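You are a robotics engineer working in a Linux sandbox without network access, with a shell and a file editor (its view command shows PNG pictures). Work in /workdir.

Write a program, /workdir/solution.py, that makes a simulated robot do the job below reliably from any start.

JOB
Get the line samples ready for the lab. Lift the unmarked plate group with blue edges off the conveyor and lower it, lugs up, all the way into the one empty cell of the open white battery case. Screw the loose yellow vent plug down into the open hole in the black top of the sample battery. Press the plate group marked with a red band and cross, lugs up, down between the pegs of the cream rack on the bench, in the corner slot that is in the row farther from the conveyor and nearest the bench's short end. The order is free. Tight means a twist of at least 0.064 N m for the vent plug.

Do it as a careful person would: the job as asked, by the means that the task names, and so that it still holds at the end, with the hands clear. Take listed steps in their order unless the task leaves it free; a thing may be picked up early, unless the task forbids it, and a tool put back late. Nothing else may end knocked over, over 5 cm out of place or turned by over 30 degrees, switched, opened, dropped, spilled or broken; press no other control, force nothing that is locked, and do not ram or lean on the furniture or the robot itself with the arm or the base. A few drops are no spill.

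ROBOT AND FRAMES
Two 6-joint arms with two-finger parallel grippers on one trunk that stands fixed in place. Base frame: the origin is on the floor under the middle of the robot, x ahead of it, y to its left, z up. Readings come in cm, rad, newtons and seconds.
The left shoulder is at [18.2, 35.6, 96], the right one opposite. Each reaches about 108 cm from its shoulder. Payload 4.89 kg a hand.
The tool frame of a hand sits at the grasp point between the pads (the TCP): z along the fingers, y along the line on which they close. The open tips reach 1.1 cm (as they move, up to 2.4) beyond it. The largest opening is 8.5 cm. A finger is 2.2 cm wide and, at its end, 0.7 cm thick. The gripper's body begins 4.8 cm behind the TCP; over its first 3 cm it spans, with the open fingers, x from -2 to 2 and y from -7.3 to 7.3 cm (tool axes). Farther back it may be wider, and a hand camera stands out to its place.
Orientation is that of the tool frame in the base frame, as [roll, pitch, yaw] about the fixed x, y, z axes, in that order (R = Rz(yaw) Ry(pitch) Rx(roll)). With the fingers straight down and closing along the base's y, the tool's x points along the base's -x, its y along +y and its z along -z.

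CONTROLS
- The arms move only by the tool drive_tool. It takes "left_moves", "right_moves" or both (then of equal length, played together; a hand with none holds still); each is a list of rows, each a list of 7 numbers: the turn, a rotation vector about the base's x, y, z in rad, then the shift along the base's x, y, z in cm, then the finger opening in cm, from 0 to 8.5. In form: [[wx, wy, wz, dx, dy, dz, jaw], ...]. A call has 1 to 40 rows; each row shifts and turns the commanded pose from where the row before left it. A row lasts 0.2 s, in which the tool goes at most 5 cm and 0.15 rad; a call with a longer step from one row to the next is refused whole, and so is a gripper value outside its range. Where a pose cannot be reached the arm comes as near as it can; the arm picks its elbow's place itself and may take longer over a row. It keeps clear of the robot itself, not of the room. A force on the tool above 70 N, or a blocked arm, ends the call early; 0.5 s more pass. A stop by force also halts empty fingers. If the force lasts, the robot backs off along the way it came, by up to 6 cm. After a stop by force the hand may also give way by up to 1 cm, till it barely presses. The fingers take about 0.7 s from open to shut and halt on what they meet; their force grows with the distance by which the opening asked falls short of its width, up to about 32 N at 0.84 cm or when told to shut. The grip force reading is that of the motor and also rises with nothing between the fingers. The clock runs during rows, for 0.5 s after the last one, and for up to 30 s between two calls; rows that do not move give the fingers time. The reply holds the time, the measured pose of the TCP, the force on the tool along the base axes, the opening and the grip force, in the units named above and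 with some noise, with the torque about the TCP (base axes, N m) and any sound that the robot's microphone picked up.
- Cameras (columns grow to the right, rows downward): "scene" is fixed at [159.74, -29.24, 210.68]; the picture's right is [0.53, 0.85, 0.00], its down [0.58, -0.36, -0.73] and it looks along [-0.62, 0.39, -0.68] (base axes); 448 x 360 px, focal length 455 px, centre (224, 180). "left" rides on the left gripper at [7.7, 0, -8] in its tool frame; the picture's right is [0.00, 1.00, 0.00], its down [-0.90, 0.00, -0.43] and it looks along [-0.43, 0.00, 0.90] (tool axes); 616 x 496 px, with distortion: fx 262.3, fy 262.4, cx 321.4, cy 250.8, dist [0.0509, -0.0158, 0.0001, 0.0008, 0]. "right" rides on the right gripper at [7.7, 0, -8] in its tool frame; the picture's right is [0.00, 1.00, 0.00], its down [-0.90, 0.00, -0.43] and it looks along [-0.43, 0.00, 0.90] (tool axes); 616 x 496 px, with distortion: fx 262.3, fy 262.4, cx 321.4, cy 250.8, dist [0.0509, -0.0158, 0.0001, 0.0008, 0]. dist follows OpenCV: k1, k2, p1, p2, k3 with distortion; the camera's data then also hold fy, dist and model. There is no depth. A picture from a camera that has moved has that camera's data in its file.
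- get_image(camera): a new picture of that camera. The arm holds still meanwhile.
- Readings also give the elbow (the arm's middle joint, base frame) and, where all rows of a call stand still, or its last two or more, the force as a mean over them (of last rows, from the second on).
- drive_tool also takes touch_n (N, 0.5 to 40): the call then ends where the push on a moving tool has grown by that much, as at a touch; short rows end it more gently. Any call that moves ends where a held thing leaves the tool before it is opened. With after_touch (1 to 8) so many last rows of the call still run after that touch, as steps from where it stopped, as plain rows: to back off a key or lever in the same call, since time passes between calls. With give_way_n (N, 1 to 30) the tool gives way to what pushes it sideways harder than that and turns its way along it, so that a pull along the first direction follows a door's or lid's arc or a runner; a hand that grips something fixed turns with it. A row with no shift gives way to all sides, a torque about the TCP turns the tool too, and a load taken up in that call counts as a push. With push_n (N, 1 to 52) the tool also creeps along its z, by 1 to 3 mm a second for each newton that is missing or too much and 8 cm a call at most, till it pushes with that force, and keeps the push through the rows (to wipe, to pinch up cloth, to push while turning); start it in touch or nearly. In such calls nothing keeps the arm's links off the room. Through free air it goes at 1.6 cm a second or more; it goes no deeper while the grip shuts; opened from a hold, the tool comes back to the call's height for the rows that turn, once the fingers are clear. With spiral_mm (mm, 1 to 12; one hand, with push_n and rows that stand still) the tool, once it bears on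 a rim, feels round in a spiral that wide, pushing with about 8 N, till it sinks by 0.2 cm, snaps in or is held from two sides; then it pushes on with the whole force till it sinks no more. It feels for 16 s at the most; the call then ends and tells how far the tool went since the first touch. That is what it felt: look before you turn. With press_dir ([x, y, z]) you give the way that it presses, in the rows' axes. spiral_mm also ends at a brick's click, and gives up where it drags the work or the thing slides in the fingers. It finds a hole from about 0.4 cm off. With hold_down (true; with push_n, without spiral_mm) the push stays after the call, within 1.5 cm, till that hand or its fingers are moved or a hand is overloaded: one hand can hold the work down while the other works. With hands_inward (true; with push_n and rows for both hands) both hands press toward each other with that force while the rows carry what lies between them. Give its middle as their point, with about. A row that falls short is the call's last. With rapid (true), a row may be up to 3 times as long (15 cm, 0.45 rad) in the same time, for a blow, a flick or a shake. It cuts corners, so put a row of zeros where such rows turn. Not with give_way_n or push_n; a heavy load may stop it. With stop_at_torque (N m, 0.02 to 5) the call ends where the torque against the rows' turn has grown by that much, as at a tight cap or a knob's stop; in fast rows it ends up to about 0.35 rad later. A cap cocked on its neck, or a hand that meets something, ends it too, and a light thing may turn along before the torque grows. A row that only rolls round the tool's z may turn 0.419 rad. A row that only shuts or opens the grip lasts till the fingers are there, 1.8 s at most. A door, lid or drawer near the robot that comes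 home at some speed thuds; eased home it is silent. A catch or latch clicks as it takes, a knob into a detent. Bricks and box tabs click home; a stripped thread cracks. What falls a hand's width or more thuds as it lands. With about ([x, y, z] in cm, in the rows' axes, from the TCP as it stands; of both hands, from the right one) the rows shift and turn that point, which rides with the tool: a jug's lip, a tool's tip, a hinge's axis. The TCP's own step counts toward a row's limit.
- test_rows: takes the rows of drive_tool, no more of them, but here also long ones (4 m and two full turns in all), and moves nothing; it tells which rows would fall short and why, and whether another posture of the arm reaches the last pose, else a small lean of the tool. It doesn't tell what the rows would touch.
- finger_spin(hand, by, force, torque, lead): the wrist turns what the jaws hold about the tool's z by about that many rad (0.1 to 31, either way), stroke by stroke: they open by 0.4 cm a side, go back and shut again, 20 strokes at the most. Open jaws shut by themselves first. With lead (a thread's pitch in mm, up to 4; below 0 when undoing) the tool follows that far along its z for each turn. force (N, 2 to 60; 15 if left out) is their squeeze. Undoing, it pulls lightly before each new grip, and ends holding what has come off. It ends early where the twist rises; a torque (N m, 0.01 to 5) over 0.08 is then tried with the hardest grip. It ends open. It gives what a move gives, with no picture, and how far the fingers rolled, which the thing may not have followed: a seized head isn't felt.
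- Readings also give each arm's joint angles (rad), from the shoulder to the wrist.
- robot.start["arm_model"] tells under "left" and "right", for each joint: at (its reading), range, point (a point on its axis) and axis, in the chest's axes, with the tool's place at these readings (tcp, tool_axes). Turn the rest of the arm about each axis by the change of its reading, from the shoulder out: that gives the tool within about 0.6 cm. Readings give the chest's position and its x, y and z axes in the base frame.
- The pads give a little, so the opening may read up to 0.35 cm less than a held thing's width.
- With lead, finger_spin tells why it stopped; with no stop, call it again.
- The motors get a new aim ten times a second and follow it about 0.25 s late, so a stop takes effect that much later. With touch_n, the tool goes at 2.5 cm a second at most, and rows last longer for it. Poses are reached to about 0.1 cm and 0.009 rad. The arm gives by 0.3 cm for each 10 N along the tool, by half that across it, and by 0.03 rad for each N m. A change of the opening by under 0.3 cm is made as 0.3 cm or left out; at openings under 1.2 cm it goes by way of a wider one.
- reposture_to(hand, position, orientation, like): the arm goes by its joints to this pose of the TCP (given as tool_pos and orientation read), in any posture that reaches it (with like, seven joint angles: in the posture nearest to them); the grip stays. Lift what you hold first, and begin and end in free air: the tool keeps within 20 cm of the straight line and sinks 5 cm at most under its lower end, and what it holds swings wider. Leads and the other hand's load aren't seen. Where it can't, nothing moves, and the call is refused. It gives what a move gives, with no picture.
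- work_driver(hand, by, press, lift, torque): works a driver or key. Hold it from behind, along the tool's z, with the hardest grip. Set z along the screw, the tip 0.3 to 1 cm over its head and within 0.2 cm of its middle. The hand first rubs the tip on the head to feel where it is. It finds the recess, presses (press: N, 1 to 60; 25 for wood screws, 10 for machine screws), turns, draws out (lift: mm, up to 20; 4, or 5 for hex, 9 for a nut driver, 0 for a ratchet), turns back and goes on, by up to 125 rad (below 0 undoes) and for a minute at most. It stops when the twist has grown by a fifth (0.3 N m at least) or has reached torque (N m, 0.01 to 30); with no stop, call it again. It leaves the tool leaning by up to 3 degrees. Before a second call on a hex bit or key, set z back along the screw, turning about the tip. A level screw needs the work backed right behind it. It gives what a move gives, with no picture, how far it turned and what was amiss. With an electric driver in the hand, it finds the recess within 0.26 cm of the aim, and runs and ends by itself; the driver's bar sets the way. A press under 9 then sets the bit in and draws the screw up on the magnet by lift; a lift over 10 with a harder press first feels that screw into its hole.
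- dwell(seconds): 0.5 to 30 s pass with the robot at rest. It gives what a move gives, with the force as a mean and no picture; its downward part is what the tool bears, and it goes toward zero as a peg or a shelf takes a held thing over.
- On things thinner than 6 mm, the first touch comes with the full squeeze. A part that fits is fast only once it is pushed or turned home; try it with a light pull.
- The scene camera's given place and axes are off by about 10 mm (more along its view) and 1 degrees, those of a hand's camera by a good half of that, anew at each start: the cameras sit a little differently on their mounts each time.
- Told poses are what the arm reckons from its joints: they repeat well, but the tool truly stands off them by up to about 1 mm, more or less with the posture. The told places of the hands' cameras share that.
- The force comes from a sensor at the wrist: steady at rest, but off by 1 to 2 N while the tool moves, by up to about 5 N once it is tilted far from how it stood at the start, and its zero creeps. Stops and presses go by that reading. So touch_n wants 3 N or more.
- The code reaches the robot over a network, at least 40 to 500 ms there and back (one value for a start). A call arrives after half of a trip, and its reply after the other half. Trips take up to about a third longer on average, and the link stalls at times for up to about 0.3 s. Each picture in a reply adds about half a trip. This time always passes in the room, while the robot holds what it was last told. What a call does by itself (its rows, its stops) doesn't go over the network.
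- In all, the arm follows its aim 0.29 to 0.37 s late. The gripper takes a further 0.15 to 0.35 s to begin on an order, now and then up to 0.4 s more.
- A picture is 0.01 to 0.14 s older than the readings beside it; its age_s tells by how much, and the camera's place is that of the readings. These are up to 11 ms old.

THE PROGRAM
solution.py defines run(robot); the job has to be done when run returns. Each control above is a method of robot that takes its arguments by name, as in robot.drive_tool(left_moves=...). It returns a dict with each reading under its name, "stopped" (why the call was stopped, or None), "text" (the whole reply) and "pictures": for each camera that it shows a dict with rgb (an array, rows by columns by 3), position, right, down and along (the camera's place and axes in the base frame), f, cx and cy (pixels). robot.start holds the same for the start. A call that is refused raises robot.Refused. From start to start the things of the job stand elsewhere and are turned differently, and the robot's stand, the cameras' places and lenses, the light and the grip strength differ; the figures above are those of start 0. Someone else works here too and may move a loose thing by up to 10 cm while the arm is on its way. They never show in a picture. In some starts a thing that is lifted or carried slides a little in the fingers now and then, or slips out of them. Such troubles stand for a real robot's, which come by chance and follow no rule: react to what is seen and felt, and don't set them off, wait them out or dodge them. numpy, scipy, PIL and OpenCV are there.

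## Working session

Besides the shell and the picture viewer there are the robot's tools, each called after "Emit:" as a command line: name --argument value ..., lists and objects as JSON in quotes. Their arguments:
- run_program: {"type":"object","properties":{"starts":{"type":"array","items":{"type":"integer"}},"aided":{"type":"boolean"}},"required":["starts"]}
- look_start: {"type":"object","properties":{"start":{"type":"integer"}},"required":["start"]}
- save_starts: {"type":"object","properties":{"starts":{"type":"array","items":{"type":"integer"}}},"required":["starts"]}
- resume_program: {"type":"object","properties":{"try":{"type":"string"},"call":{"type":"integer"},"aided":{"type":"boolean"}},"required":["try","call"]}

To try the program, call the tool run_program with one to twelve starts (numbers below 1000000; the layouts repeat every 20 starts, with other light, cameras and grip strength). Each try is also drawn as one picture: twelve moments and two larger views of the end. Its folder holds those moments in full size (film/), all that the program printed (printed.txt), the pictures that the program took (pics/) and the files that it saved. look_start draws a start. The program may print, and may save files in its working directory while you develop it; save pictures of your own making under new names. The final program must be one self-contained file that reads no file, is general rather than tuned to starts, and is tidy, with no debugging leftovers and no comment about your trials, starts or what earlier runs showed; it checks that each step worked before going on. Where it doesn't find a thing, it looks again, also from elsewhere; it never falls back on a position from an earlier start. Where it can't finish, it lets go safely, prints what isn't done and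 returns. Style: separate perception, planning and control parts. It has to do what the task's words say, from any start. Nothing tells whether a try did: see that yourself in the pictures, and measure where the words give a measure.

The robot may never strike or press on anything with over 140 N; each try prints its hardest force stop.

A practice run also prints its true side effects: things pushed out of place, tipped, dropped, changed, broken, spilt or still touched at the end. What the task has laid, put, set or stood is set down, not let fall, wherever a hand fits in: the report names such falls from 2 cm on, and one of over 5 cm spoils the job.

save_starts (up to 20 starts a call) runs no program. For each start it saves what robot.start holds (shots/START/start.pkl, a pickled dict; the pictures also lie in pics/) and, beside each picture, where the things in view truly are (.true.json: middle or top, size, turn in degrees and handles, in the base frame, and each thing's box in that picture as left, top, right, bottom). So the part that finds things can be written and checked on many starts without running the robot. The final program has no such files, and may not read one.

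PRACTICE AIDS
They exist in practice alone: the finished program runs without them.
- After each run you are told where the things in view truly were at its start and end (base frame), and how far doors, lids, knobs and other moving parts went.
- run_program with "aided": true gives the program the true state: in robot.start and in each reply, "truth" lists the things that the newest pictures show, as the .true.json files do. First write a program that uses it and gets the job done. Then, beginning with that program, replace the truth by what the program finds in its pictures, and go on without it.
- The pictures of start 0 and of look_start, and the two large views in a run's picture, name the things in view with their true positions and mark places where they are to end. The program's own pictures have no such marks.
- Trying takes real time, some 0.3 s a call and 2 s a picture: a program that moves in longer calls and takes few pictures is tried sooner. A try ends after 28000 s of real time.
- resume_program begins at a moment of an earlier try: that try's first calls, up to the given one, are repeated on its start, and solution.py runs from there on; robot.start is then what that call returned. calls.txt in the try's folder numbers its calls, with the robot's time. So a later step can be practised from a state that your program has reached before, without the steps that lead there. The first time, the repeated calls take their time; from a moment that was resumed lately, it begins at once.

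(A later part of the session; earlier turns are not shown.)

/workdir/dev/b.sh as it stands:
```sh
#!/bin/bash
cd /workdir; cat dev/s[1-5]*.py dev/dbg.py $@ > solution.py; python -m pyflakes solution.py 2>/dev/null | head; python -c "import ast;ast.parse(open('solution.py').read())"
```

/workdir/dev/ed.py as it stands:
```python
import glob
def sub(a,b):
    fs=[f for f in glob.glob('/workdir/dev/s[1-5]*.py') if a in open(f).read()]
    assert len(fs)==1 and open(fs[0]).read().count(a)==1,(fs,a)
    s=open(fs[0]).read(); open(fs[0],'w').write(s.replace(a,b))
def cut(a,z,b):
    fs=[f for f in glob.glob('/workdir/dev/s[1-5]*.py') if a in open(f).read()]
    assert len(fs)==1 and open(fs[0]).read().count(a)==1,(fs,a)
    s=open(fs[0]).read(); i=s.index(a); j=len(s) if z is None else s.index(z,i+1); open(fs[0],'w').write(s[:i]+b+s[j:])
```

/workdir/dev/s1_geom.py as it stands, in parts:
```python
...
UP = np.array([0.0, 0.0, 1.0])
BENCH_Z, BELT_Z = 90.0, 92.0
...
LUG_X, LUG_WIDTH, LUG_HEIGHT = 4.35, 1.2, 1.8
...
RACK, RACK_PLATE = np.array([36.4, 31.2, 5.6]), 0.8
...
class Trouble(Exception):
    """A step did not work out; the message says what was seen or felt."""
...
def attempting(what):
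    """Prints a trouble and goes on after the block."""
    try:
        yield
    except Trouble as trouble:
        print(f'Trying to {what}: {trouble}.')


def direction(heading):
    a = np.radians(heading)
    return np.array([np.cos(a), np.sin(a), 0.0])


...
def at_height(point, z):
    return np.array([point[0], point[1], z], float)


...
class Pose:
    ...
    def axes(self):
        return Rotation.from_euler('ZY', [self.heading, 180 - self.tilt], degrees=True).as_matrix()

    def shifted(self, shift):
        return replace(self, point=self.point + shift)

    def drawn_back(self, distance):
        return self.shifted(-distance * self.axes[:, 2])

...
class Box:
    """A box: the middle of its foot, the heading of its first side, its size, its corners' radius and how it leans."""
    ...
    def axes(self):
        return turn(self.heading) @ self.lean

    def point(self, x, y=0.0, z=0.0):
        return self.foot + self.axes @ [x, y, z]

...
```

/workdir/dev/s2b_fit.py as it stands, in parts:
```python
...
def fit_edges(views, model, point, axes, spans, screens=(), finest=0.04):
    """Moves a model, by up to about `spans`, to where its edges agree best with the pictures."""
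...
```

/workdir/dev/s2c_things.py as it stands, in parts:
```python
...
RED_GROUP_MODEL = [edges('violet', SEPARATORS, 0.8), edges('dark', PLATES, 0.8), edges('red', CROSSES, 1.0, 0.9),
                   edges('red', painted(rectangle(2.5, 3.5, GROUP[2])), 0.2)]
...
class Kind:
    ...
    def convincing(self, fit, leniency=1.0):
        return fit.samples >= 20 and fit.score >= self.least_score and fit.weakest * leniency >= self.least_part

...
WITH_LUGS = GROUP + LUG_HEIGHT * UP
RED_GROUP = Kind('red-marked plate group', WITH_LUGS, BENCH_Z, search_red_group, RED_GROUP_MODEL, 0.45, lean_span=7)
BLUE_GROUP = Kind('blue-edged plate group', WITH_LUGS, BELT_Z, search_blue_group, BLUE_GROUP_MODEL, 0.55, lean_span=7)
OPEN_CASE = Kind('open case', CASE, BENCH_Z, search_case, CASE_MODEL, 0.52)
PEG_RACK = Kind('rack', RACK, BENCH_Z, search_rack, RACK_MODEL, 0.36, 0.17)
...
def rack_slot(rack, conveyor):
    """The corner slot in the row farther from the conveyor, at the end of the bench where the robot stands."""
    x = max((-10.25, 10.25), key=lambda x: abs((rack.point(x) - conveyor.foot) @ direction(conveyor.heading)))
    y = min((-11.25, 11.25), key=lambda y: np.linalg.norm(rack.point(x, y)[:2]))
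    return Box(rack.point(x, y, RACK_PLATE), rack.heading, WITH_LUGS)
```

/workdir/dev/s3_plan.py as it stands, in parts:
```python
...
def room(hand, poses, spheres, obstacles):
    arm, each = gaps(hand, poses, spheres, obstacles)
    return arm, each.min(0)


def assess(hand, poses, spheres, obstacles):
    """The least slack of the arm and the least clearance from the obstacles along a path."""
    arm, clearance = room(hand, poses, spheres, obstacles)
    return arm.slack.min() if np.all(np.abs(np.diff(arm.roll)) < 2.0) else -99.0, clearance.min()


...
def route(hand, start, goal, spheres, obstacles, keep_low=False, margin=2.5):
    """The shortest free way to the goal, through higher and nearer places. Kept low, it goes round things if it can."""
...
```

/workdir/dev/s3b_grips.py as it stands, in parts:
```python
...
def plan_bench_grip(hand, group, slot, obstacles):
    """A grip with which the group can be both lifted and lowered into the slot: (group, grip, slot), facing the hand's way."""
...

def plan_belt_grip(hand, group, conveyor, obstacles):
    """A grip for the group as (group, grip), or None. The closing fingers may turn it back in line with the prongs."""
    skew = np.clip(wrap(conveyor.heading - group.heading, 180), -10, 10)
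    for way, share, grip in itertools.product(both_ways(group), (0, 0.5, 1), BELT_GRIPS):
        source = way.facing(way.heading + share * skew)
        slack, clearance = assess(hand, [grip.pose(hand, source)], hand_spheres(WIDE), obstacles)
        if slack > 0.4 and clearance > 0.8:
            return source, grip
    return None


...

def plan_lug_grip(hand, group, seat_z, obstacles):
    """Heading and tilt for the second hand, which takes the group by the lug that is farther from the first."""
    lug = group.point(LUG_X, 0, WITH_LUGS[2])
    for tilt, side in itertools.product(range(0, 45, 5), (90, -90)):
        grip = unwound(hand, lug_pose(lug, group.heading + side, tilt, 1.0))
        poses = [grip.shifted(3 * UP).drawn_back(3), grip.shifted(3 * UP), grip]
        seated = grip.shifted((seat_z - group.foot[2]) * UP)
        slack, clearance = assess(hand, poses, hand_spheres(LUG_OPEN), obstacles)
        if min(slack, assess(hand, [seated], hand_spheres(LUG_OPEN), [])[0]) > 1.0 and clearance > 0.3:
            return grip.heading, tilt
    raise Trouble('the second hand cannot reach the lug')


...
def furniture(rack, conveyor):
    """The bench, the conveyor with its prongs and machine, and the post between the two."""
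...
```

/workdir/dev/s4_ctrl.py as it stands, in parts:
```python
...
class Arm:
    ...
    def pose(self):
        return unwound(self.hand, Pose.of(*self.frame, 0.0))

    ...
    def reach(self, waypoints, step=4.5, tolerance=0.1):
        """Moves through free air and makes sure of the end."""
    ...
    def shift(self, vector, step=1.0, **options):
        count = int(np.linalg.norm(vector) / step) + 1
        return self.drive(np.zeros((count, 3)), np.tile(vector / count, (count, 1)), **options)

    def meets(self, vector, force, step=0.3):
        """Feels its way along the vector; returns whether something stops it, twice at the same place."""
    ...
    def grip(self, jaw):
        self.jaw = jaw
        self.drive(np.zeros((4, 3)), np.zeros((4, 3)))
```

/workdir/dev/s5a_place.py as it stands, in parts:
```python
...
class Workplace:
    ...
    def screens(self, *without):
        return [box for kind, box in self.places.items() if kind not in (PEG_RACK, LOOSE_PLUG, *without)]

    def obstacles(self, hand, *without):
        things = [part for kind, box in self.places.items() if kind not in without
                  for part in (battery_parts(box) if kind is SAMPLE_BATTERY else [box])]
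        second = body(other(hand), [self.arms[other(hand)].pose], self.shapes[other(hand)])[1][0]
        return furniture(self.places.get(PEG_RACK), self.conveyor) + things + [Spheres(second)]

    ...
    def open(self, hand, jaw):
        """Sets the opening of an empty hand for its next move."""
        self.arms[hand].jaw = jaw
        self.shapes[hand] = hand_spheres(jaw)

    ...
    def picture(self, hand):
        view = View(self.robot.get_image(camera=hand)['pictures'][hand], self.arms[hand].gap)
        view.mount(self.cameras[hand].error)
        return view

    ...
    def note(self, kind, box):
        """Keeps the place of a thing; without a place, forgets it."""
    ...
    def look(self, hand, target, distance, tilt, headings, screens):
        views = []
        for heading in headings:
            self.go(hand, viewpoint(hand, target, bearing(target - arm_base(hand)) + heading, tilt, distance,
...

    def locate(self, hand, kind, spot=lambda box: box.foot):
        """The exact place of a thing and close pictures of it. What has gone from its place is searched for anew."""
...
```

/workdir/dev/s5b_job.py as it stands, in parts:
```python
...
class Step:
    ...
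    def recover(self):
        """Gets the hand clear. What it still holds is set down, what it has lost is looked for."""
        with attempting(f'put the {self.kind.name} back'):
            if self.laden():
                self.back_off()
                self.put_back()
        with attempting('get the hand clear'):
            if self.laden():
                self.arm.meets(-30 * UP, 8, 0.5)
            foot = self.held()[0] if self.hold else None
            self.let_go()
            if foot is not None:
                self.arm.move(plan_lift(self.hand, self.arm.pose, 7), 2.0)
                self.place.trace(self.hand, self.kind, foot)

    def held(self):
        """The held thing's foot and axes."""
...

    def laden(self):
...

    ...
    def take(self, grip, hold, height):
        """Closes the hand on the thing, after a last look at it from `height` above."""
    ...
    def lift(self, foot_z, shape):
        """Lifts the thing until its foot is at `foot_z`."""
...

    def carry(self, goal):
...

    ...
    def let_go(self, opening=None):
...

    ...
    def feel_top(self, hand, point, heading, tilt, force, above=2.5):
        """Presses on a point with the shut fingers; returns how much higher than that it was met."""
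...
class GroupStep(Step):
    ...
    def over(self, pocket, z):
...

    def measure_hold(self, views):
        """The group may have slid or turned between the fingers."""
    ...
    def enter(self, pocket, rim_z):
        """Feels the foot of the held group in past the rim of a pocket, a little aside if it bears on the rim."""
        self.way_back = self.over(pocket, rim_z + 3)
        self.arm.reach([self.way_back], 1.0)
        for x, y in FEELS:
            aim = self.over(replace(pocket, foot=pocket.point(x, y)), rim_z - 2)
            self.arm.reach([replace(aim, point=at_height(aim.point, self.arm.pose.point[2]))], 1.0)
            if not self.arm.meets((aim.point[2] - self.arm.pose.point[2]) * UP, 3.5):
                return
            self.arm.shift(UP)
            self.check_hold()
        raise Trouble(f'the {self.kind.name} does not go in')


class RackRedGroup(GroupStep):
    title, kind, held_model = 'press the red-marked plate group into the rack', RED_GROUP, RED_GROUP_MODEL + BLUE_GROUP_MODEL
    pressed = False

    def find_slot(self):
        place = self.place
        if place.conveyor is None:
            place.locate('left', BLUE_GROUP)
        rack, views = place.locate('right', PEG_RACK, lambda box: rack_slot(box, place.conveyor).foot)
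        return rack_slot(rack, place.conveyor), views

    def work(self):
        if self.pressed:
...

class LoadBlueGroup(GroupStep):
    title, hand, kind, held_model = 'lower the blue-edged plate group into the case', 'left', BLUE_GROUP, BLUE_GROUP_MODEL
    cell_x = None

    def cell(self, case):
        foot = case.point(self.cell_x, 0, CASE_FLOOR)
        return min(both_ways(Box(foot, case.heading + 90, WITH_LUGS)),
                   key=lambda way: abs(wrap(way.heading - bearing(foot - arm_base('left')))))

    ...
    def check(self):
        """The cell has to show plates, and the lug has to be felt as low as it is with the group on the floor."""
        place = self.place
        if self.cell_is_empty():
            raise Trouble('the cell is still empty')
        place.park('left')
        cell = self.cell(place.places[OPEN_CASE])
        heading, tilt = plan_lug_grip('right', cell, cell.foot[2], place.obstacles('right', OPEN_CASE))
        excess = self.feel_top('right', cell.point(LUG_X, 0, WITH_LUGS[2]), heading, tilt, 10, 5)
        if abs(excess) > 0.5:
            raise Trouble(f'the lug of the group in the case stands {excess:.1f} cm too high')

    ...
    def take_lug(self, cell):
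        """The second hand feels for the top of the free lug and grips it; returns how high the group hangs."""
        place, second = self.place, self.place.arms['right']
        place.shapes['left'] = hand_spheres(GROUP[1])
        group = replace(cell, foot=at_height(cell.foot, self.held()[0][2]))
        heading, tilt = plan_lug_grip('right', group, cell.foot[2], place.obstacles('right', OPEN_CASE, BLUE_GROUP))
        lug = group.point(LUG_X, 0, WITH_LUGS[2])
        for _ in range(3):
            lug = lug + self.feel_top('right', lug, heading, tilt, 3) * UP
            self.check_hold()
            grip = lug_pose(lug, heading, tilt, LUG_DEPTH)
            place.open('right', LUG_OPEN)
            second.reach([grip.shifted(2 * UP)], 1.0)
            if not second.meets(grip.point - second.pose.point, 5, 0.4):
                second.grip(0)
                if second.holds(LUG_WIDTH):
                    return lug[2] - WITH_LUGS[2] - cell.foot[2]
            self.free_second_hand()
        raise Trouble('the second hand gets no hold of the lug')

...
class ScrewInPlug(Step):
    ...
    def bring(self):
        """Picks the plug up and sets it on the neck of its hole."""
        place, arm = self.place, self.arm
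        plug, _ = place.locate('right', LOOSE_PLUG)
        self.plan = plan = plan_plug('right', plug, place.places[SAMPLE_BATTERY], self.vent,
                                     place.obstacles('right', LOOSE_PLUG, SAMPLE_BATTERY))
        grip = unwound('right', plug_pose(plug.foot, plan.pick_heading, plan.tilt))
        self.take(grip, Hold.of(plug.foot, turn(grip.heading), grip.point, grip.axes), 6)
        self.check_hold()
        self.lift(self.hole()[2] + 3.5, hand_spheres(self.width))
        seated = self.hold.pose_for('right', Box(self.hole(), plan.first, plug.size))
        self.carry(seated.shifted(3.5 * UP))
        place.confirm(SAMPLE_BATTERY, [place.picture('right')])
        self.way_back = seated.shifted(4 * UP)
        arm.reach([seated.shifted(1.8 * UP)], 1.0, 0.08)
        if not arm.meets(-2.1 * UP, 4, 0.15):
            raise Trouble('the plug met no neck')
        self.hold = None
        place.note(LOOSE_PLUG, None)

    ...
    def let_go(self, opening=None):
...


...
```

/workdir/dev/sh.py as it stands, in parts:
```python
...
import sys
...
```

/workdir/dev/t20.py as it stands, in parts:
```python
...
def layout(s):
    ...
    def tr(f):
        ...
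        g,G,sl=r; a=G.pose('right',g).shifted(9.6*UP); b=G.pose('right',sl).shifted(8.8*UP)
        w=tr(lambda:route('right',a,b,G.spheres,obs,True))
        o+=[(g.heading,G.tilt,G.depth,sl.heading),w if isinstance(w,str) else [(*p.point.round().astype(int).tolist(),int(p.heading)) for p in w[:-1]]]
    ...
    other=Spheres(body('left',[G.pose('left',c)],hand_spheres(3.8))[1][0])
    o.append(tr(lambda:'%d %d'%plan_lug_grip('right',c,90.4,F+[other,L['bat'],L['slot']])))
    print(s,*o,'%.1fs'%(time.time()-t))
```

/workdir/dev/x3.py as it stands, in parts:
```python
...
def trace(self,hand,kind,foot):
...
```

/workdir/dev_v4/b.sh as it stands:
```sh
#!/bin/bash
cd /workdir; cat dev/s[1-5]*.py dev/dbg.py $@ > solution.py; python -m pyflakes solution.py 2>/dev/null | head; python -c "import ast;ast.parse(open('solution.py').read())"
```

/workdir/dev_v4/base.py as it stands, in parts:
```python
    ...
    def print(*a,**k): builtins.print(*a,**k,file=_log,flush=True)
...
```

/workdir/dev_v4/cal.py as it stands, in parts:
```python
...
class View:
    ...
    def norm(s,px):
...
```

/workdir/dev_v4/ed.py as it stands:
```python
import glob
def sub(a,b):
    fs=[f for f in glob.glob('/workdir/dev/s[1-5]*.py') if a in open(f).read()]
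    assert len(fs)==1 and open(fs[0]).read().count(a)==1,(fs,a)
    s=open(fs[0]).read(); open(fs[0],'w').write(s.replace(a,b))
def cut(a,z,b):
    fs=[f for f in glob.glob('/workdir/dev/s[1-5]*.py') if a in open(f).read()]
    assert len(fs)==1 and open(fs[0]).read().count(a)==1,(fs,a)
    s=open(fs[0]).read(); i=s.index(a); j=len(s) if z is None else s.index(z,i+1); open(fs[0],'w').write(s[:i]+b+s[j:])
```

```bash
cd /workdir && python dev/sh.py 027_start4 41 42 43 44
```

```text
(no output)
```

View /workdir/v/a.png

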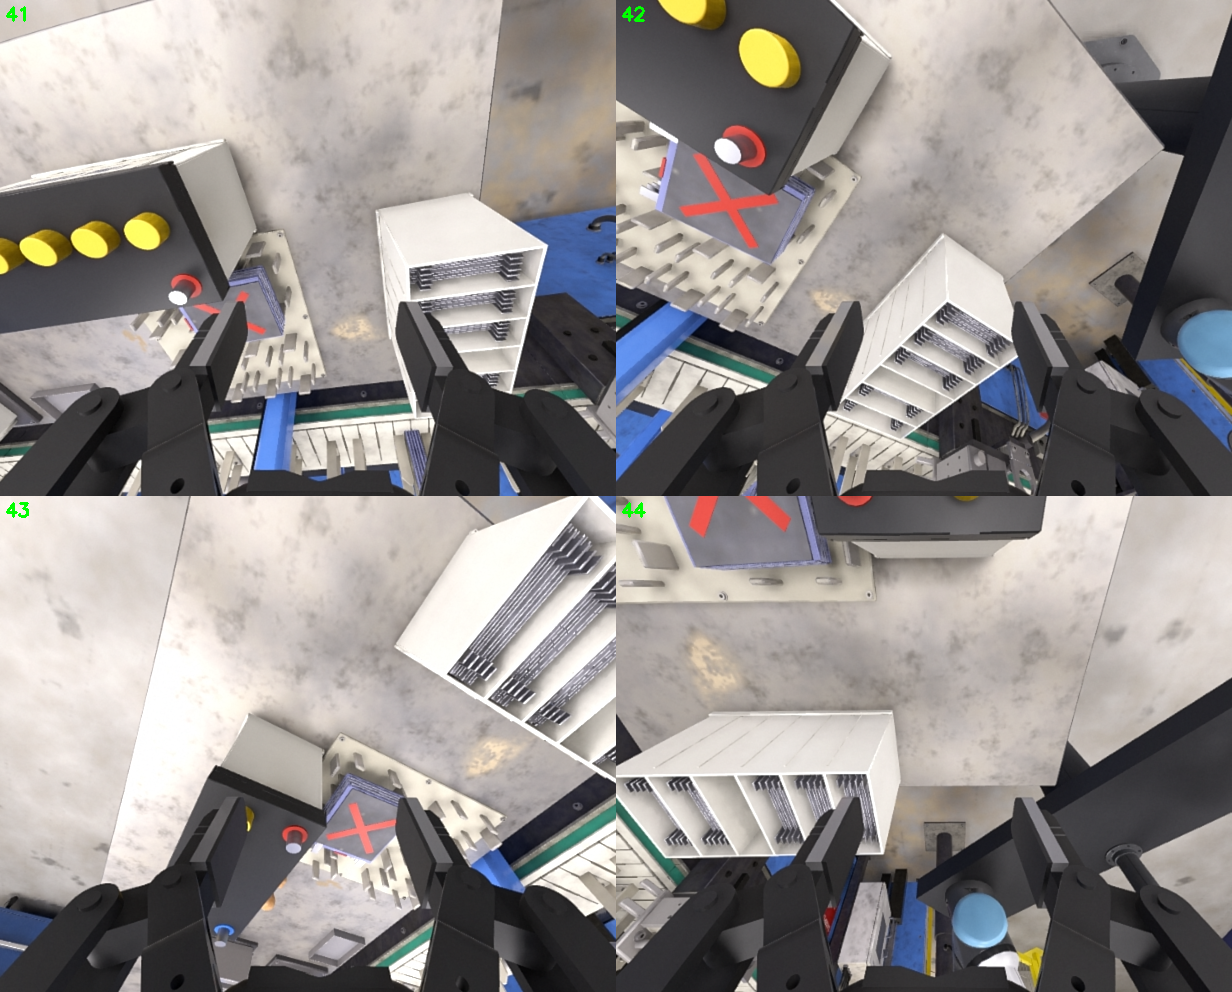

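```bash
cd /workdir && python - <<'E'
exec(open('/workdir/dev/ed.py').read())
# settle the fingers before judging whether they hold anything
sub('''        with attempting(f'put the {self.kind.name} back'):
            if self.laden():''','''        with attempting(f'put the {self.kind.name} back'):
            self.arm.grip(self.arm.jaw)
            if self.laden():''')
# lug: plan for the same hover that is used
sub('''        poses = [grip.shifted(3 * UP).drawn_back(3), grip.shifted(3 * UP), grip]
''','''        poses = [grip.shifted(3 * UP).drawn_back(3), grip.shifted(hover * UP), grip]
''')
sub("def plan_lug_grip(hand, group, seat_z, obstacles):","def plan_lug_grip(hand, group, seat_z, hover, obstacles):")
sub('''plan_lug_grip('right', cell, cell.foot[2], place.obstacles('right', OPEN_CASE))
        excess = self.feel_top('right', cell.point(LUG_X, 0, WITH_LUGS[2]), heading, tilt, 10, 5)''','''plan_lug_grip('right', cell, cell.foot[2], 5.5, place.obstacles('right', OPEN_CASE))
        excess = self.feel_top('right', cell.point(LUG_X, 0, WITH_LUGS[2]), heading, tilt, 10, 4.5)''')
sub("plan_lug_grip('right', group, cell.foot[2], place","plan_lug_grip('right', group, cell.foot[2], 3.5, place")
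# plug
sub("if not arm.meets(-2.1 * UP, 4, 0.15):","if not arm.meets(-3.0 * UP, 4, 0.15):")
E
python - <<'E'
exec(open('/workdir/dev/t20.py').read().split("if __name__")[0]) if False else None
E
sed -n '/#125 /,/#141 /p' runs/027_start16/log.txt | sed 's/  */ /g' | cut -c1-150; sed -n '/#141 /,$p' runs/027_start16/log.txt | sed 's/  */ /g' | cut -c1-150 | head -12; cat dev/data.py | head -30
```

```text
#125 286 l work/enter/shift [ 75.26 21.69 120.19] -45/50.5 F [ 1. 0.5 -9.2] T [ 0.28 0.42 -0.1 ] g 3.81 20.4 
#126 287 l enter/reach/move [ 75.5 21.82 120.18] -45/50.5 F [ 0.6 -0.4 -9.3] T [ 0.34 0.41 -0.03] g 3.81 21.1 
#127 290 l enter/meets/shift [ 75.57 21.87 117.65] -45/50.5 F [ 1.1 0.6 -8.5] T [ 0.32 0.5 -0.12] g 3.81 20.8 {'touch_n': 3.5} 
#128 294 l work/meets/shift [ 75.46 21.91 108.84] -45/50.5 F [ 0.8 0.2 -8.8] T [ 0.34 0.47 -0.06] g 3.81 21.0 {'touch_n': 10} 
#129 296 r go/reach/move [ 78.8 17.48 115.37] 45/30.0 F [-0.2 -0.1 -0.2] T [ 0.08 -0.08 0.03] g 0.0 11.5 
#130 299 r feel_top/meets/shift [ 78.84 17.44 113.27] 45/30.0 F [ 0.2 -0.5 0.1] T [ 0.13 -0.02 0.07] g 0.0 11.7 {'touch_n': 3} TOUCH
#131 300 r feel_top/meets/shift [ 78.82 17.45 113.13] 45/30.1 F [-0.8 0.6 0.8] T [ 0.03 -0.08 0.01] g 0.0 11.5 {'touch_n': 3} TOUCH
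#132 302 r take_lug/feel_top/shift [ 78.8 17.51 115.61] 45/30.1 F [-0.4 0. -0.6] T [ 0.09 -0.12 -0.03] g 0.0 11.6 
#133 303 r take_lug/reach/move [ 78.74 17.49 114.1 ] 45/30.1 F [-0.3 -0.5 -0.1] T [ 0.15 -0.06 0.06] g 2.99 0.0 
#134 305 r take_lug/meets/shift [ 78.86 17.45 112.05] 45/30.1 F [-0.6 -0.5 0. ] T [ 0.13 -0.1 0.05] g 2.99 0.0 {'touch_n': 5} 
#135 307 r hand_over/take_lug/grip [ 78.69 17.52 112.04] 45/30.0 F [-3.6 2.5 0.6] T [ 0.09 -0.01 0.07] g 1.21 21.0 
#136 309 l hand_over/let_go/grip [ 75.48 21.9 108.63] -45/50.2 F [0.9 0.4 2.8] T [ 0.2 0.34 -0.1 ] g 5.47 0.0 
#137 311 l let_go/back_off/move [ 71.06 26.17 113.6 ] -45/50.4 F [ 1.3 -0.4 3.1] T [ 0.29 0.4 -0.07] g 5.47 0.1 
#138 312 r work/hand_over/shift [ 78.66 17.72 110.62] 45/29.8 F [-1.9 1.7 -7.2] T [-0.12 -0.19 0.06] g 1.21 20.7 
#139 316 r work/hand_over/shift [ 78.63 17.63 107.12] 45/30.5 F [-1.1 0.9 8.4] T [-0.04 -0.08 -0.02] g 1.21 20.9 {'touch_n': 14} 
#140 318 r hand_over/free_second_hand/grip [ 78.54 17.76 107.11] 45/30.5 F [-3.8 2. -0.9] T [ 0.09 -0.1 -0.02] g 1.6 0.0 
#141 319 r hand_over/free_second_hand/shift [ 78.62 17.6 110.33] 45/30.0 F [-0.2 -0.5 -1.1] T [ 0.19 -0.14 0.04] g 1.68 0.2 
#141 319 r hand_over/free_second_hand/shift [ 78.62 17.6 110.33] 45/30.0 F [-0.2 -0.5 -1.1] T [ 0.19 -0.14 0.04] g 1.68 0.2 
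#142 324 r go/reach/move [ 37.96 -39.95 130.11] 0/0.2 F [ 1.3 0.2 -0.7] T [-0.01 0.18 0.02] g 1.68 0.1 
#143 326 l go/reach/move [ 75.53 19.09 121.44] -38/4.9 F [-0.2 0. 0.7] T [ 0. -0.01 0. ] g 5.47 0.0 
#145 330 l go/reach/move [ 75.63 19.98 121.62] 27/5.0 F [ 0.2 -0.3 0. ] T [ 0.07 0.01 -0.02] g 5.47 0.1 
 fit refit/fit [36, 37] [74.78 19.56 90. ] 45.2 pitch -0.0 moved [-0.02 -0. 0. ] 0.82/0.62/518 ERR empty bat [ 0.1 -0.02 0. ] 0.2 tilt 0
 tex 0.177 tex 0.182 tex 0.157 tex 0.073 tex 0.089 tex 0.088#147 334 l go/reach/move [ 37.93 54.97 129.96] -0/0.1 F [ 0.3 -0.3 -0.3] T [ 0.08 0.03 -0.
PRINT Trying to lower the blue-edged plate group into the case: no free way for the right hand.
#148 337 l recover/let_go/grip [ 37.97 54.98 129.96] 0/0.0 F [ 0.1 -0.2 -0.3] T [ 0.04 0.01 -0.01] g 7.07 0.0 
#149 340 l go/reach/move [ 75.47 18.96 121.64] -38/5.1 F [-0.2 -0.3 0.1] T [ 0.06 -0.02 0. ] g 7.07 0.1 
#151 344 l go/reach/move [ 75.67 19.9 121.47] 27/5.0 F [-0.3 0.1 0.2] T [-0.02 -0.03 0. ] g 7.07 0.1 
 fit refit/fit [38, 39] [74.78 19.56 90. ] 45.2 pitch -0.0 moved [0. 0. 0.] 0.83/0.68/522 ERR empty bat [ 0.1 -0.02 0. ] 0.2 tilt 0
 tex 0.169 tex 0.192 tex 0.152 tex 0.068 tex 0.091 tex 0.081#153 348 l go/reach/move [ 75.66 19.03 121.54] -38/5.0 F [0.6 0.4 0.3] T [-0.05 0.09 -0.02
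import glob,pickle,os,time
exec(''.join(open(f).read() for f in sorted(glob.glob('dev/s[123]*.py'))))
np.set_printoptions(precision=2,suppress=True,linewidth=200)
U=direction(45); V=direction(135)
RUNS=sorted(r.split('/')[1] for r in glob.glob('runs/01[89]_*/shots.pkl'))
def load(run,calib=True):
    S=pickle.load(open(f'runs/{run}/shots.pkl','rb')); W={'left':{},'right':{}}; T={}; plugs=set()
    for s in S:
        p=dict(s['pic']); p['rgb']=cv2.imdecode(p['rgb'],1); v=View(p,s['gap']); v.shot=s; W[s['hand']][s['name']]=v
        for t in s['truth']:
            T[t['name']]=t
            if t['name']=='vent plug': plugs.add(tuple(t['centre']))
    T['plugs']=np.array(sorted(plugs,key=lambda c:c[2]))
    f=f'v/cal_{run}.pkl'
    if not os.path.exists(f):
        E={}
        for h in W:
            c=Camera()
            for n,v in W[h].items():
                c.add(v)
                if n=='s5': c.calibrate(); E[h,'survey']=c.error.copy()
            c.calibrate(); E[h]=c.error
        pickle.dump(E,open(f,'wb'))
    E=pickle.load(open(f,'rb'))
    for h in W:
        for v in W[h].values(): v.mount(E[h] if calib is True else E[h,calib])
    T['E']=E
    red=at_height(T['red-crossed plate group']['centre'],90); T['red']=Box(red,45,GROUP)
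    T['blue']=Box(at_height(T['plate group']['centre'],92),45,GROUP); T['case']=Box(at_height(T['empty battery case']['centre'],90),45,CASE)
    b=T['dry sample battery']; T['bat']=Box(at_height(b['centre'],90),b['yaw']+90,BATTERY); T['slot']=np.array(T['fourth rack slot']['top'])
```

```bash
cd /workdir && for s in 4 11 12 13 14 15 16 17 18 19; do echo "== $s"; grep -v "survey/\|look/go\|find/fit" runs/027_start$s/log.txt | grep "measure_hold\|enter/meets\|line_up/confirm\|confirm/fit.*empty" | sed 's/  */ /g; s/\[ /[/g; s/ \]/]/g' | awk '/fit/{ if ($0 ~ /ERR/ || $0 ~ /confirm/) print }  /^#/{print}' | sed 's/T \[[^]]*\]//; s/{.touch_n.: 3.5}//' | cut -c1-150 | awk '!/genexpr/ || 1' | grep -v "genexpr" ; done | head -90; grep "genexpr" runs/027_start16/log.txt | tail -9 | sed 's/  */ /g' | cut -c1-170
```

```text
== 4
 fit confirm/fit [102, 103] [68.22 20.75 90.] 45.1 pitch -0.0 moved [-0.02 0.07 0.] 0.85/0.80/340 ERR empty bat [-0.09 0.03 0.] 0.1 tilt 0
#288 848 l enter/meets/shift [69.34 22.88 118.61] -45/52.2 F [2.2 -1.2 -11.3]  g 3.8 25.7  
== 11
#165 486 r enter/meets/shift [82.77 -1.33 105.03] 45/20.3 F [0. 0. -12.2]  g 3.92 24.2  
 fit confirm/fit [79, 80] [69.79 14.63 90.] 45.0 pitch -0.0 moved [-0.2 0.09 0.] 0.85/0.81/336 ERR empty bat [-0.13 0.03 0.] -0.0 tilt 0
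#240 712 l enter/meets/shift [70.7 17.04 117.55] -45/52.0 F [-1.9 -0.5 -12.5]  g 3.8 24.6  
== 12
#91 221 r enter/meets/shift [86.38 -4.75 104.79] 45/20.0 F [0.1 -0.2 -11.6]  g 3.95 26.0  
 fit confirm/fit [36, 37] [72.35 10.04 90.] 45.0 pitch -0.0 moved [-0.22 -0.04 0.] 0.84/0.80/320 ERR empty bat [-0.15 -0.08 0.] -0.0 tilt 0
#132 304 l enter/meets/shift [73.32 12.23 117.55] -45/58.3 F [0.1 -0.1 -9.8]  g 3.8 27.0  
== 13
#90 216 r enter/meets/shift [79.42 2.35 104.74] 45/19.4 F [-0.3 0.2 -12.1]  g 3.96 30.1  
 fit confirm/fit [33, 34] [66.31 18.02 90.] 44.9 pitch -0.0 moved [-0.11 -0.11 0.] 0.84/0.79/343 ERR empty bat [-0.12 -0.13 0.] -0.1 tilt 0
#120 274 l enter/meets/shift [67.21 20.44 116.92] -45/49.8 F [-0.8 0.9 -13.4]  g 3.8 30.2  
== 14
#95 245 r enter/meets/shift [82.81 -1.16 104.67] 46/20.0 F [0. 0.5 -11.7]  g 3.91 36.1  
 fit confirm/fit [33, 34] [69.78 14.5 90.] 44.9 pitch -0.0 moved [-0.02 -0. 0.] 0.83/0.80/318 ERR empty bat [-0.09 -0.06 0.] -0.1 tilt 0
#125 316 l enter/meets/shift [70.6 17.04 116.8] -45/50.1 F [1.3 -0.3 -13.4]  g 3.81 37.0  
== 15
#93 266 r enter/meets/shift [82.82 -1.16 105.77] -135/-22.6 F [-0.1 -1. -9.7]  g 3.97 29.2  TOUCH
#94 267 r enter/meets/shift [82.73 -1.13 105.72] -135/-22.9 F [0.6 -1. -9.7]  g 3.97 29.0  TOUCH
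#97 273 r enter/meets/shift [83.1 -1.42 106.22] -135/-22.6 F [1. 0.3 -10.5]  g 3.97 28.8  TOUCH
#98 274 r enter/meets/shift [83.12 -1.45 106.22] -135/-22.5 F [0.2 -0.2 -11.5]  g 3.97 29.4  TOUCH
#101 280 r enter/meets/shift [82.65 -0.98 106.21] -134/-22.3 F [0.1 0. -10.7]  g 3.97 29.0  TOUCH
#102 281 r enter/meets/shift [82.63 -1.03 106.21] -134/-22.4 F [0.6 0. -10.8]  g 3.97 28.2  TOUCH
#105 287 r enter/meets/shift [82.58 -1.39 104.72] -135/-22.6 F [0.6 -0.5 -11.7]  g 3.97 29.0  
 fit confirm/fit [33, 34] [68.36 13.2 90.] 45.1 pitch -0.0 moved [0.02 0.04 0.] 0.85/0.82/321 ERR empty bat [-0.03 0.02 0.] 0.1 tilt 0
#136 365 l enter/meets/shift [69.29 15.56 117.21] -45/50.8 F [2.3 -3.4 -10.1]  g 3.8 29.5  
== 16
#92 223 r enter/meets/shift [82.74 -1.14 104.94] 45/21.8 F [0.2 -0.1 -11.9]  g 3.84 20.7  
 fit confirm/fit [33, 34] [74.61 19.45 90.] 45.2 pitch -0.0 moved [-0.22 0.04 0.] 0.79/0.68/348 ERR empty bat [-0.1 0.03 0.] 0.2 tilt 0
#123 284 l enter/meets/shift [75.2 21.68 119.23] -45/50.4 F [1.6 0.6 -7.5]  g 3.81 20.9  TOUCH
#124 285 l enter/meets/shift [75.25 21.73 119.22] -45/50.4 F [1.7 -0.3 -7.6]  g 3.81 20.7  TOUCH
#127 290 l enter/meets/shift [75.57 21.87 117.65] -45/50.5 F [1.1 0.6 -8.5]  g 3.81 20.8  
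== 17
#91 253 r enter/meets/shift [79.34 2.28 104.44] 45/20.2 F [0.4 -1.1 -12.9]  g 4.0 39.4  
 fit confirm/fit [33, 34] [70.65 18.37 90.] 45.0 pitch -0.0 moved [-0.09 -0. 0.] 0.85/0.81/339 ERR empty bat [0.01 -0.05 0.] 0.0 tilt 0
#121 319 l enter/meets/shift [71.38 20.74 117.07] -45/50.6 F [-0.7 -0.8 -9.8]  g 3.81 40.1  
== 18
#90 230 r enter/meets/shift [86.3 -4.83 104.66] 45/20.7 F [0.2 0.2 -12.4]  g 3.94 37.8  
 fit confirm/fit [36, 37] [78.02 15.75 90.] 45.1 pitch -0.0 moved [-0.04 0.07 0.] 0.77/0.60/358 ERR empty bat [-0.09 0.02 0.] 0.1 tilt 0
#132 317 l enter/meets/shift [78.88 18.13 117.19] -45/50.0 F [2. 0.5 -12.7]  g 3.78 38.9  
== 19
#90 241 r enter/meets/shift [79.39 2.42 104.65] 46/19.7 F [-0.6 -0.1 -12.2]  g 3.92 28.1  
 fit confirm/fit [33, 34] [66.01 22.96 90.] 45.0 pitch -0.0 moved [-0.02 0.04 0.] 0.86/0.82/329 ERR empty bat [-0.09 -0.11 0.] 0.0 tilt 0
#120 307 l enter/meets/shift [66.89 25.38 116.88] -45/50.7 F [-0.2 0. -12.3]  g 3.85 28.6  
 fit <genexpr>/fit [6, 7, 8, 9, 10, 11] [109.56 56.13 92. ] 49.0 pitch -0.0 moved [-2.52 0.05 0. ] 0.37/0.26/291 ERR plate gro [ 2.89 -0.22 0.05] 4.0 tilt 0
 fit measure_hold/<genexpr> [25] [82.35 -1.61 99.3 ] 45.3 pitch 1.7 moved [-0.36 -0.04 -0.24] 0.80/0.76/176 ERR red-cross [ 0.11 0.06 -0.05] 0.3 tilt 2
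 fit measure_hold/<genexpr> [25] [82.36 -1.61 99.24] 45.3 pitch 1.7 moved [-0.37 -0.04 0.7 ] 0.80/0.72/176 ERR red-cross [ 0.13 0.05 -0.11] 0.3 tilt 2
 fit measure_hold/<genexpr> [25] [82.35 -1.61 97.4 ] 45.3 pitch 1.4 moved [-0.36 -0.04 -0.14] 0.66/0.00/198 ERR red-cross [ 0.12 0.05 -1.95] 0.3 tilt 2
 fit measure_hold/<genexpr> [25] [82.32 -1.64 96.37] 45.3 pitch 1.4 moved [-0.4 -0.04 -0.17] 0.62/0.00/196 ERR red-cross [ 0.11 0.04 -2.98] 0.3 tilt 2
 fit measure_hold/<genexpr> [33, 34, 35] [ 76.46 21.4 109.08] -44.5 pitch 0.6 moved [-0.15 0.2 -0.97] 0.60/0.54/355 ERR plate gro [-0.02 0.19 -0.38] -0.5 tilt 0
 fit measure_hold/<genexpr> [33, 34, 35] [ 76.46 21.4 109.08] -44.5 pitch 0.3 moved [-0.15 0.2 0.04] 0.58/0.51/326 ERR plate gro [-0.06 0.19 -0.37] -0.5 tilt 0
 fit measure_hold/<genexpr> [33, 34, 35] [ 76.47 21.39 109.08] -44.5 pitch 0.3 moved [-0.15 0.2 1.03] 0.58/0.52/326 ERR plate gro [-0.05 0.19 -0.37] -0.5 tilt 0
 fit measure_hold/<genexpr> [33, 34, 35] [ 76.42 21.43 107.11] -44.5 pitch 0.9 moved [-0.2 0.2 0.07] 0.46/0.38/360 ERR plate gro [ 0. 0.19 -2.34] -0.5 tilt 0
```

```bash
cd /workdir && python - <<'E'
exec(open('/workdir/dev/ed.py').read())
sub('''def plan_belt_grip(''','''def plan_run_in(hand, goal, outward, spheres, obstacles):
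    """Where a level move to the goal begins. A group that comes in lengthwise cannot trip sideways over the pegs."""
    poses = [goal.shifted(way * outward) for way in range(15)]
    arm, clearance = room(hand, poses, spheres, obstacles)
    free = (arm.slack > 0.5) & (clearance > min(2.0, clearance[0] - 0.2))
    return poses[max(0, np.argmin([*free, False]) - 1)]


def plan_belt_grip(''')
cut('''    pressed = False

    def find_slot''','''class LoadBlueGroup''','''    slot, pressed = None, False

    def find_slot(self):
        """The rack is screwed to the bench, so one close look at it is enough."""
        place = self.place
        if place.conveyor is None:
            place.locate('left', BLUE_GROUP)
        rack, _ = place.locate('right', PEG_RACK, lambda box: rack_slot(box, place.conveyor).foot)
        return rack_slot(rack, place.conveyor)

    def work(self):
        if self.pressed:
            return
        place, rim_z = self.place, BENCH_Z + RACK[2]
        self.slot = self.slot or self.find_slot()
        group, _ = place.locate('right', RED_GROUP)
        obstacles = place.obstacles('right', RED_GROUP)
        group, grip, slot = plan_bench_grip('right', group, self.slot, obstacles)
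        self.take(grip.pose('right', group), grip.hold, 8)
        self.lift(rim_z + 4, grip.spheres)
        above = self.over(slot, rim_z + 4)
        self.carry(plan_run_in('right', above, -direction(place.conveyor.heading), grip.spheres, obstacles))
        self.carry(above)
        self.measure_hold([place.picture('right')])
        self.enter(slot, rim_z)
        self.arm.shift((slot.foot[2] - self.held()[0][2] - 1.5) * UP, 0.5, touch_n=20)
        place.note(RED_GROUP, slot)
        self.way_back = self.arm.pose.shifted(8 * UP)
        self.let_go(6.0)
        self.pressed = True

    def check(self):
        place, slot = self.place, self.slot
        views = place.look('right', slot.point(0, 0, 2), 27, 0, (-30, 40), place.screens())
        fit = fit_edges(views, RED_GROUP_MODEL, slot.foot, slot.axes, [0.8, 0.8, 1.5, 0, 0, 0])
        self.pressed = RED_GROUP.convincing(fit) and np.linalg.norm(fit.point - slot.foot) < 0.6
        if not self.pressed:
            place.trace('right', RED_GROUP, slot.point(0, 0, RACK[2]))
            raise Trouble('the group does not show at the bottom of its slot')


''')
E
python - <<'E'
s=open('/workdir/dev/t20.py').read()
s=s.replace("w=tr(lambda:route('right',a,b,G.spheres,obs,True))","b0=b; b=plan_run_in('right',b,-U,G.spheres,obs); o.append('run %d'%round((b0.point-b.point)@U)); w=tr(lambda:route('right',a,b,G.spheres,obs,True))")
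s=s.replace("plan_lug_grip('right',c,90.4,F+[other,L['bat'],L['slot']])))","plan_lug_grip('right',c,90.4,3.5,F+[other,L['bat'],L['slot']]))); o.append(tr(lambda:'%d %d'%plan_lug_grip('right',Box(at_height(c.foot,90.4),-45,WITH_LUGS),90.4,5.5,F+[L['bat'],L['slot']])))")
open('/workdir/dev/t20.py','w').write(s)
E
python dev/t20.py | sed 's/lift \[[^]]*\]//'
```

```text
0 run 5 (45, 20, 2.3, 45) [(55, -8, 111, 44), (79, 11, 111, 44)] t15 pick 77 42..-27 t52  1 44 25 45 20 1.6s
1 run 10 (45, 20, 2.3, 45) [(41, -4, 119, 44), (76, -8, 119, 44)] t0 pick 123 47..-22 t50  1 45 20 45 15 5.4s
2 run 14 (45, 20, 2.3, 45) [] t5 pick 53 42..-27 t50  1 45 25 45 25 1.0s
3 run 11 (45, 20, 2.3, 45) [(49, -7, 111, 45), (68, 7, 111, 45)] t0 pick 121 62..-7 t50  1 45 20 44 15 1.7s
4 run 0 (45, -15, 2.3, 225) [(55, -8, 111, -135), (76, 5, 111, -135)] t5 pick 73 39..-30 t50  1 44 25 45 20 1.5s
5 run 14 (45, 20, 2.3, 45) [] t35 pick 23 18..-31 t50  1 44 35 44 30 0.7s
6 run 2 (45, 20, 2.3, 45) [(53, -11, 111, 44)] t5 pick 127 58..-11 t50  1 45 15 45 15 0.9s
7 run 14 (45, 20, 2.3, 45) [] t0 pick 99 39..-30 drag t56 t51  1 45 25 45 25 0.8s
8 run 14 (45, 20, 2.3, 45) [(57, -4, 111, 45)] t20 pick 111 60..-9 t50  1 45 15 45 10 0.7s
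9 run 6 (45, 20, 2.3, 45) [(71, -14, 127, 45), (82, -9, 123, 45)] t20 pick 9 40..-29 drag t56 t51  1 45 20 45 15 5.7s
10 run 14 (45, 20, 2.3, 45) [(50, -3, 111, 44), (67, -5, 111, 44)] t0 pick 123 56..-13 t50  1 45 25 45 20 0.7s
11 run 14 (45, 20, 2.3, 45) [(64, -11, 111, 44)] t0 pick 123 48..-21 t50  1 45 20 45 15 0.6s
12 run 14 (45, 20, 2.3, 45) [(67, -15, 111, 45)] t15 pick 79 29..-40 drag t56 t51  1 45 20 45 15 0.8s
13 run 14 (45, 20, 2.3, 45) [(60, -7, 111, 44)] t0 pick 27 36..-33 t50  1 44 20 45 15 0.6s
14 run 14 (45, 20, 2.3, 45) [(64, -11, 111, 44)] t0 pick 123 49..-20 t50  1 45 20 45 15 0.7s
15 run 3 (225, -20, 2.3, 225) [(70, -9, 127, -135), (81, -3, 123, -135)] t20 pick 63 55..-14 t50  1 45 15 45 10 4.1s
16 run 14 (45, 20, 2.3, 45) [] t15 pick 43 31..-38 t50  1 44 30 44 30 0.6s
17 run 10 (45, 20, 2.3, 45) [(45, 2, 119, 44), (72, -5, 123, 44)] t0 pick 47 63..-6 t50  1 45 25 44 20 4.6s
18 run 14 (45, 20, 2.3, 45) [] t0 pick 89 45..-24 drag t50 t51  1 45 30 45 30 1.2s
19 run 14 (45, 20, 2.3, 45) [] t10 pick 57 35..-34 t50  1 45 25 45 20 1.0s
```

```bash
cd /workdir && python - <<'E'
exec(open('/workdir/dev/ed.py').read())
cut('def plan_run_in(','def plan_belt_grip(','''def beside_rack(slot, rack):
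    """The place just off the rack from which a group comes into a corner slot sideways."""
    return replace(slot, foot=slot.point(0, 7 * np.sign((slot.foot - rack.foot) @ slot.axes[:, 1])))


''')
sub('''        obstacles = place.obstacles('right', RED_GROUP)
        group, grip, slot = plan_bench_grip('right', group, self.slot, obstacles)
''','''        group, grip, slot = plan_bench_grip('right', group, self.slot, place.obstacles('right', RED_GROUP))
''')
sub('''        above = self.over(slot, rim_z + 4)
        self.carry(plan_run_in('right', above, -direction(place.conveyor.heading), grip.spheres, obstacles))
        self.carry(above)
        self.measure_hold([place.picture('right')])
        self.enter(slot, rim_z)
''','''        self.cross_pegs(slot, rim_z)
        self.enter(slot, rim_z)
''')
sub('''    def check(self):
        place, slot = self.place, self.slot
''','''    def cross_pegs(self, slot, rim_z):
        """The group passes so low over the pegs that it cannot fall on them and topple."""
        beside = beside_rack(slot, self.place.places[PEG_RACK])
        self.carry(self.over(beside, rim_z + 4))
        self.measure_hold([self.place.picture('right')])
        self.way_back = self.arm.pose
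        self.arm.reach([self.over(beside, rim_z + 0.8)], 1.0)
        if self.arm.meets(self.over(slot, rim_z + 0.8).point - self.arm.pose.point, 4, 0.5):
            raise Trouble('the group met a peg on its way to the slot')

    def check(self):
        place, slot = self.place, self.slot
''')
sub('''        self.way_back = self.over(pocket, rim_z + 3)
        self.arm.reach([self.way_back], 1.0)
''','''        self.way_back = self.over(pocket, rim_z + 3)
''')
sub('''            self.arm.reach([replace(aim, point=at_height(aim.point, self.arm.pose.point[2]))], 1.0)
''','''            self.arm.reach([replace(aim, point=at_height(aim.point, self.arm.pose.point[2]))], 1.0)
''')
s=open('/workdir/dev/t20.py').read()
s=s.replace("b0=b; b=plan_run_in('right',b,-U,G.spheres,obs); o.append('run %d'%round((b0.point-b.point)@U));","b=G.pose('right',beside_rack(sl,L['rack'])).shifted(8.8*UP); o.append('%.1f/%.1f'%assess('right',[b,b.shifted(-3.2*UP)],G.spheres,obs[:-1]));")
open('/workdir/dev/t20.py','w').write(s)
E
python dev/t20.py | sed 's/lift \[[^]]*\]//' | cut -c1-100; dev/b.sh
```

```text
0 3.4/0.7 (45, 20, 2.3, 45) [(49, -2, 111, 44), (65, -2, 111, 44)] t15 pick 77 42..-27 t52  1 44 25 
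1 6.9/0.7 (45, 20, 2.3, 45) [(54, -11, 123, 45), (68, -3, 119, 45)] t0 pick 123 47..-22 t50  1 45 20
2 6.9/0.5 (45, 20, 2.3, 45) [(61, -14, 111, 45)] t5 pick 53 42..-27 t50  1 45 25 45 25 1.1s
3 8.5/0.7 (45, 20, 2.3, 45) [(43, -1, 111, 44), (58, -2, 111, 44)] t0 pick 121 62..-7 t50  1 45 20 4
4 4.9/0.7 (45, -15, 2.3, 225) [(65, -9, 111, -134)] t5 pick 73 39..-30 t50  1 44 25 45 20 0.9s
5 6.9/0.7 (45, 20, 2.3, 45) [(56, -2, 111, 45), (72, -3, 111, 45)] t35 pick 23 18..-31 t50  1 44 35 
6 7.8/0.7 (45, 20, 2.3, 45) [(46, -5, 111, 45), (62, -5, 111, 45)] t5 pick 127 58..-11 t50  1 45 15 
7 5.7/0.7 (45, 20, 2.3, 45) [(69, -12, 111, 45), (81, -9, 111, 45)] t0 pick 99 39..-30 drag t56 t51 
8 8.5/0.7 (45, 20, 2.3, 45) [(42, -2, 111, 44), (58, -2, 111, 44)] t20 pick 111 60..-9 t50  1 45 15 
9 5.7/0.7 (45, 20, 2.3, 45) [(57, -13, 119, 45), (71, -6, 123, 45)] t20 pick 9 40..-29 drag t56 t51 
10 6.9/0.7 (45, 20, 2.3, 45) [(56, -9, 111, 45)] t0 pick 123 56..-13 t50  1 45 25 45 20 0.5s
11 6.9/0.7 (45, 20, 2.3, 45) [(50, -8, 111, 45), (65, -9, 111, 45)] t0 pick 123 48..-21 t50  1 45 20
12 5.7/0.7 (45, 20, 2.3, 45) [(53, -12, 111, 45), (69, -12, 111, 45)] t15 pick 79 29..-40 drag t56 t
13 7.8/0.7 (45, 20, 2.3, 45) [(47, -4, 111, 45), (62, -5, 111, 45)] t0 pick 27 36..-33 t50  1 44 20 
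14 6.9/0.7 (45, 20, 2.3, 45) [(50, -8, 111, 45), (65, -9, 111, 45)] t0 pick 123 49..-20 t50  1 45 20
15 6.9/0.7 (225, -20, 2.3, 225) [(54, -11, 123, -135), (68, -3, 119, -135)] t20 pick 63 55..-14 t50 
16 6.9/0.7 (45, 20, 2.3, 45) [(65, -9, 111, 45)] t15 pick 43 31..-38 t50  1 44 30 44 30 0.6s
17 7.8/0.7 (45, 20, 2.3, 45) [(45, 2, 115, 45), (65, 0, 123, 45), (74, 7, 119, 45)] t0 pick 47 63..-
18 5.7/0.7 (45, 20, 2.3, 45) [(69, -12, 111, 45)] t0 pick 89 45..-24 drag t50 t51  1 45 30 45 30 1.0
19 7.8/0.7 (45, 20, 2.3, 45) [(62, -5, 111, 45)] t10 pick 57 35..-34 t50  1 45 25 45 20 0.6s
```

```bash
cd /workdir && cat > dev/t32.py <<'E'
exec(open('dev/t20.py').read().split("if __name__")[0])
for s in (1,9,15,17,0,6):
    L=layout(s); F=furniture(L['rack'],L['blue']); sl=L['slot']; uv=lambda p:np.array([(p-sl.foot)@U,(p-sl.foot)@V]).round(1)
    print(s,'red',uv(L['red'].foot),'case',uv(L['case'].foot),'bat',[uv(L['bat'].point(x,y)) for x in(-14.2,14.2) for y in(-6.85,6.85)])
E
python dev/t32.py
```

```text
1 red [-27.8  27.4] case [ 2.2 20.4] bat [array([ -8.9, -12.5]), array([-18.7, -22. ]), array([-28.6,   8. ]), array([-38.5,  -1.6])]
9 red [-28.5  27.4] case [ 1.6 20.4] bat [array([-12.4, -21.2]), array([-26. , -23.4]), array([-16.9,   6.8]), array([-30.4,   4.7])]
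15 red [-29.7  27.5] case [ 0.3 20.5] bat [array([-13.6,   3.5]), array([-8.7, -9.3]), array([-40.1,  -6.7]), array([-35.2, -19.5])]
17 red [-24.5  24.5] case [ 5.5 17.5] bat [array([-33.2,   5.8]), array([-19.5,   6. ]), array([-32.7, -22.6]), array([-19. , -22.4])]
0 red [-29.4  27.4] case [ 0.7 20.4] bat [array([ -9.5, -28.9]), array([-23.1, -31.1]), array([-14. ,  -0.9]), array([-27.5,  -3. ])]
6 red [-28.4  27.4] case [ 1.6 20.4] bat [array([-22.7,  -4.1]), array([-9. , -3.9]), array([-22.2, -32.5]), array([ -8.5, -32.3])]
```

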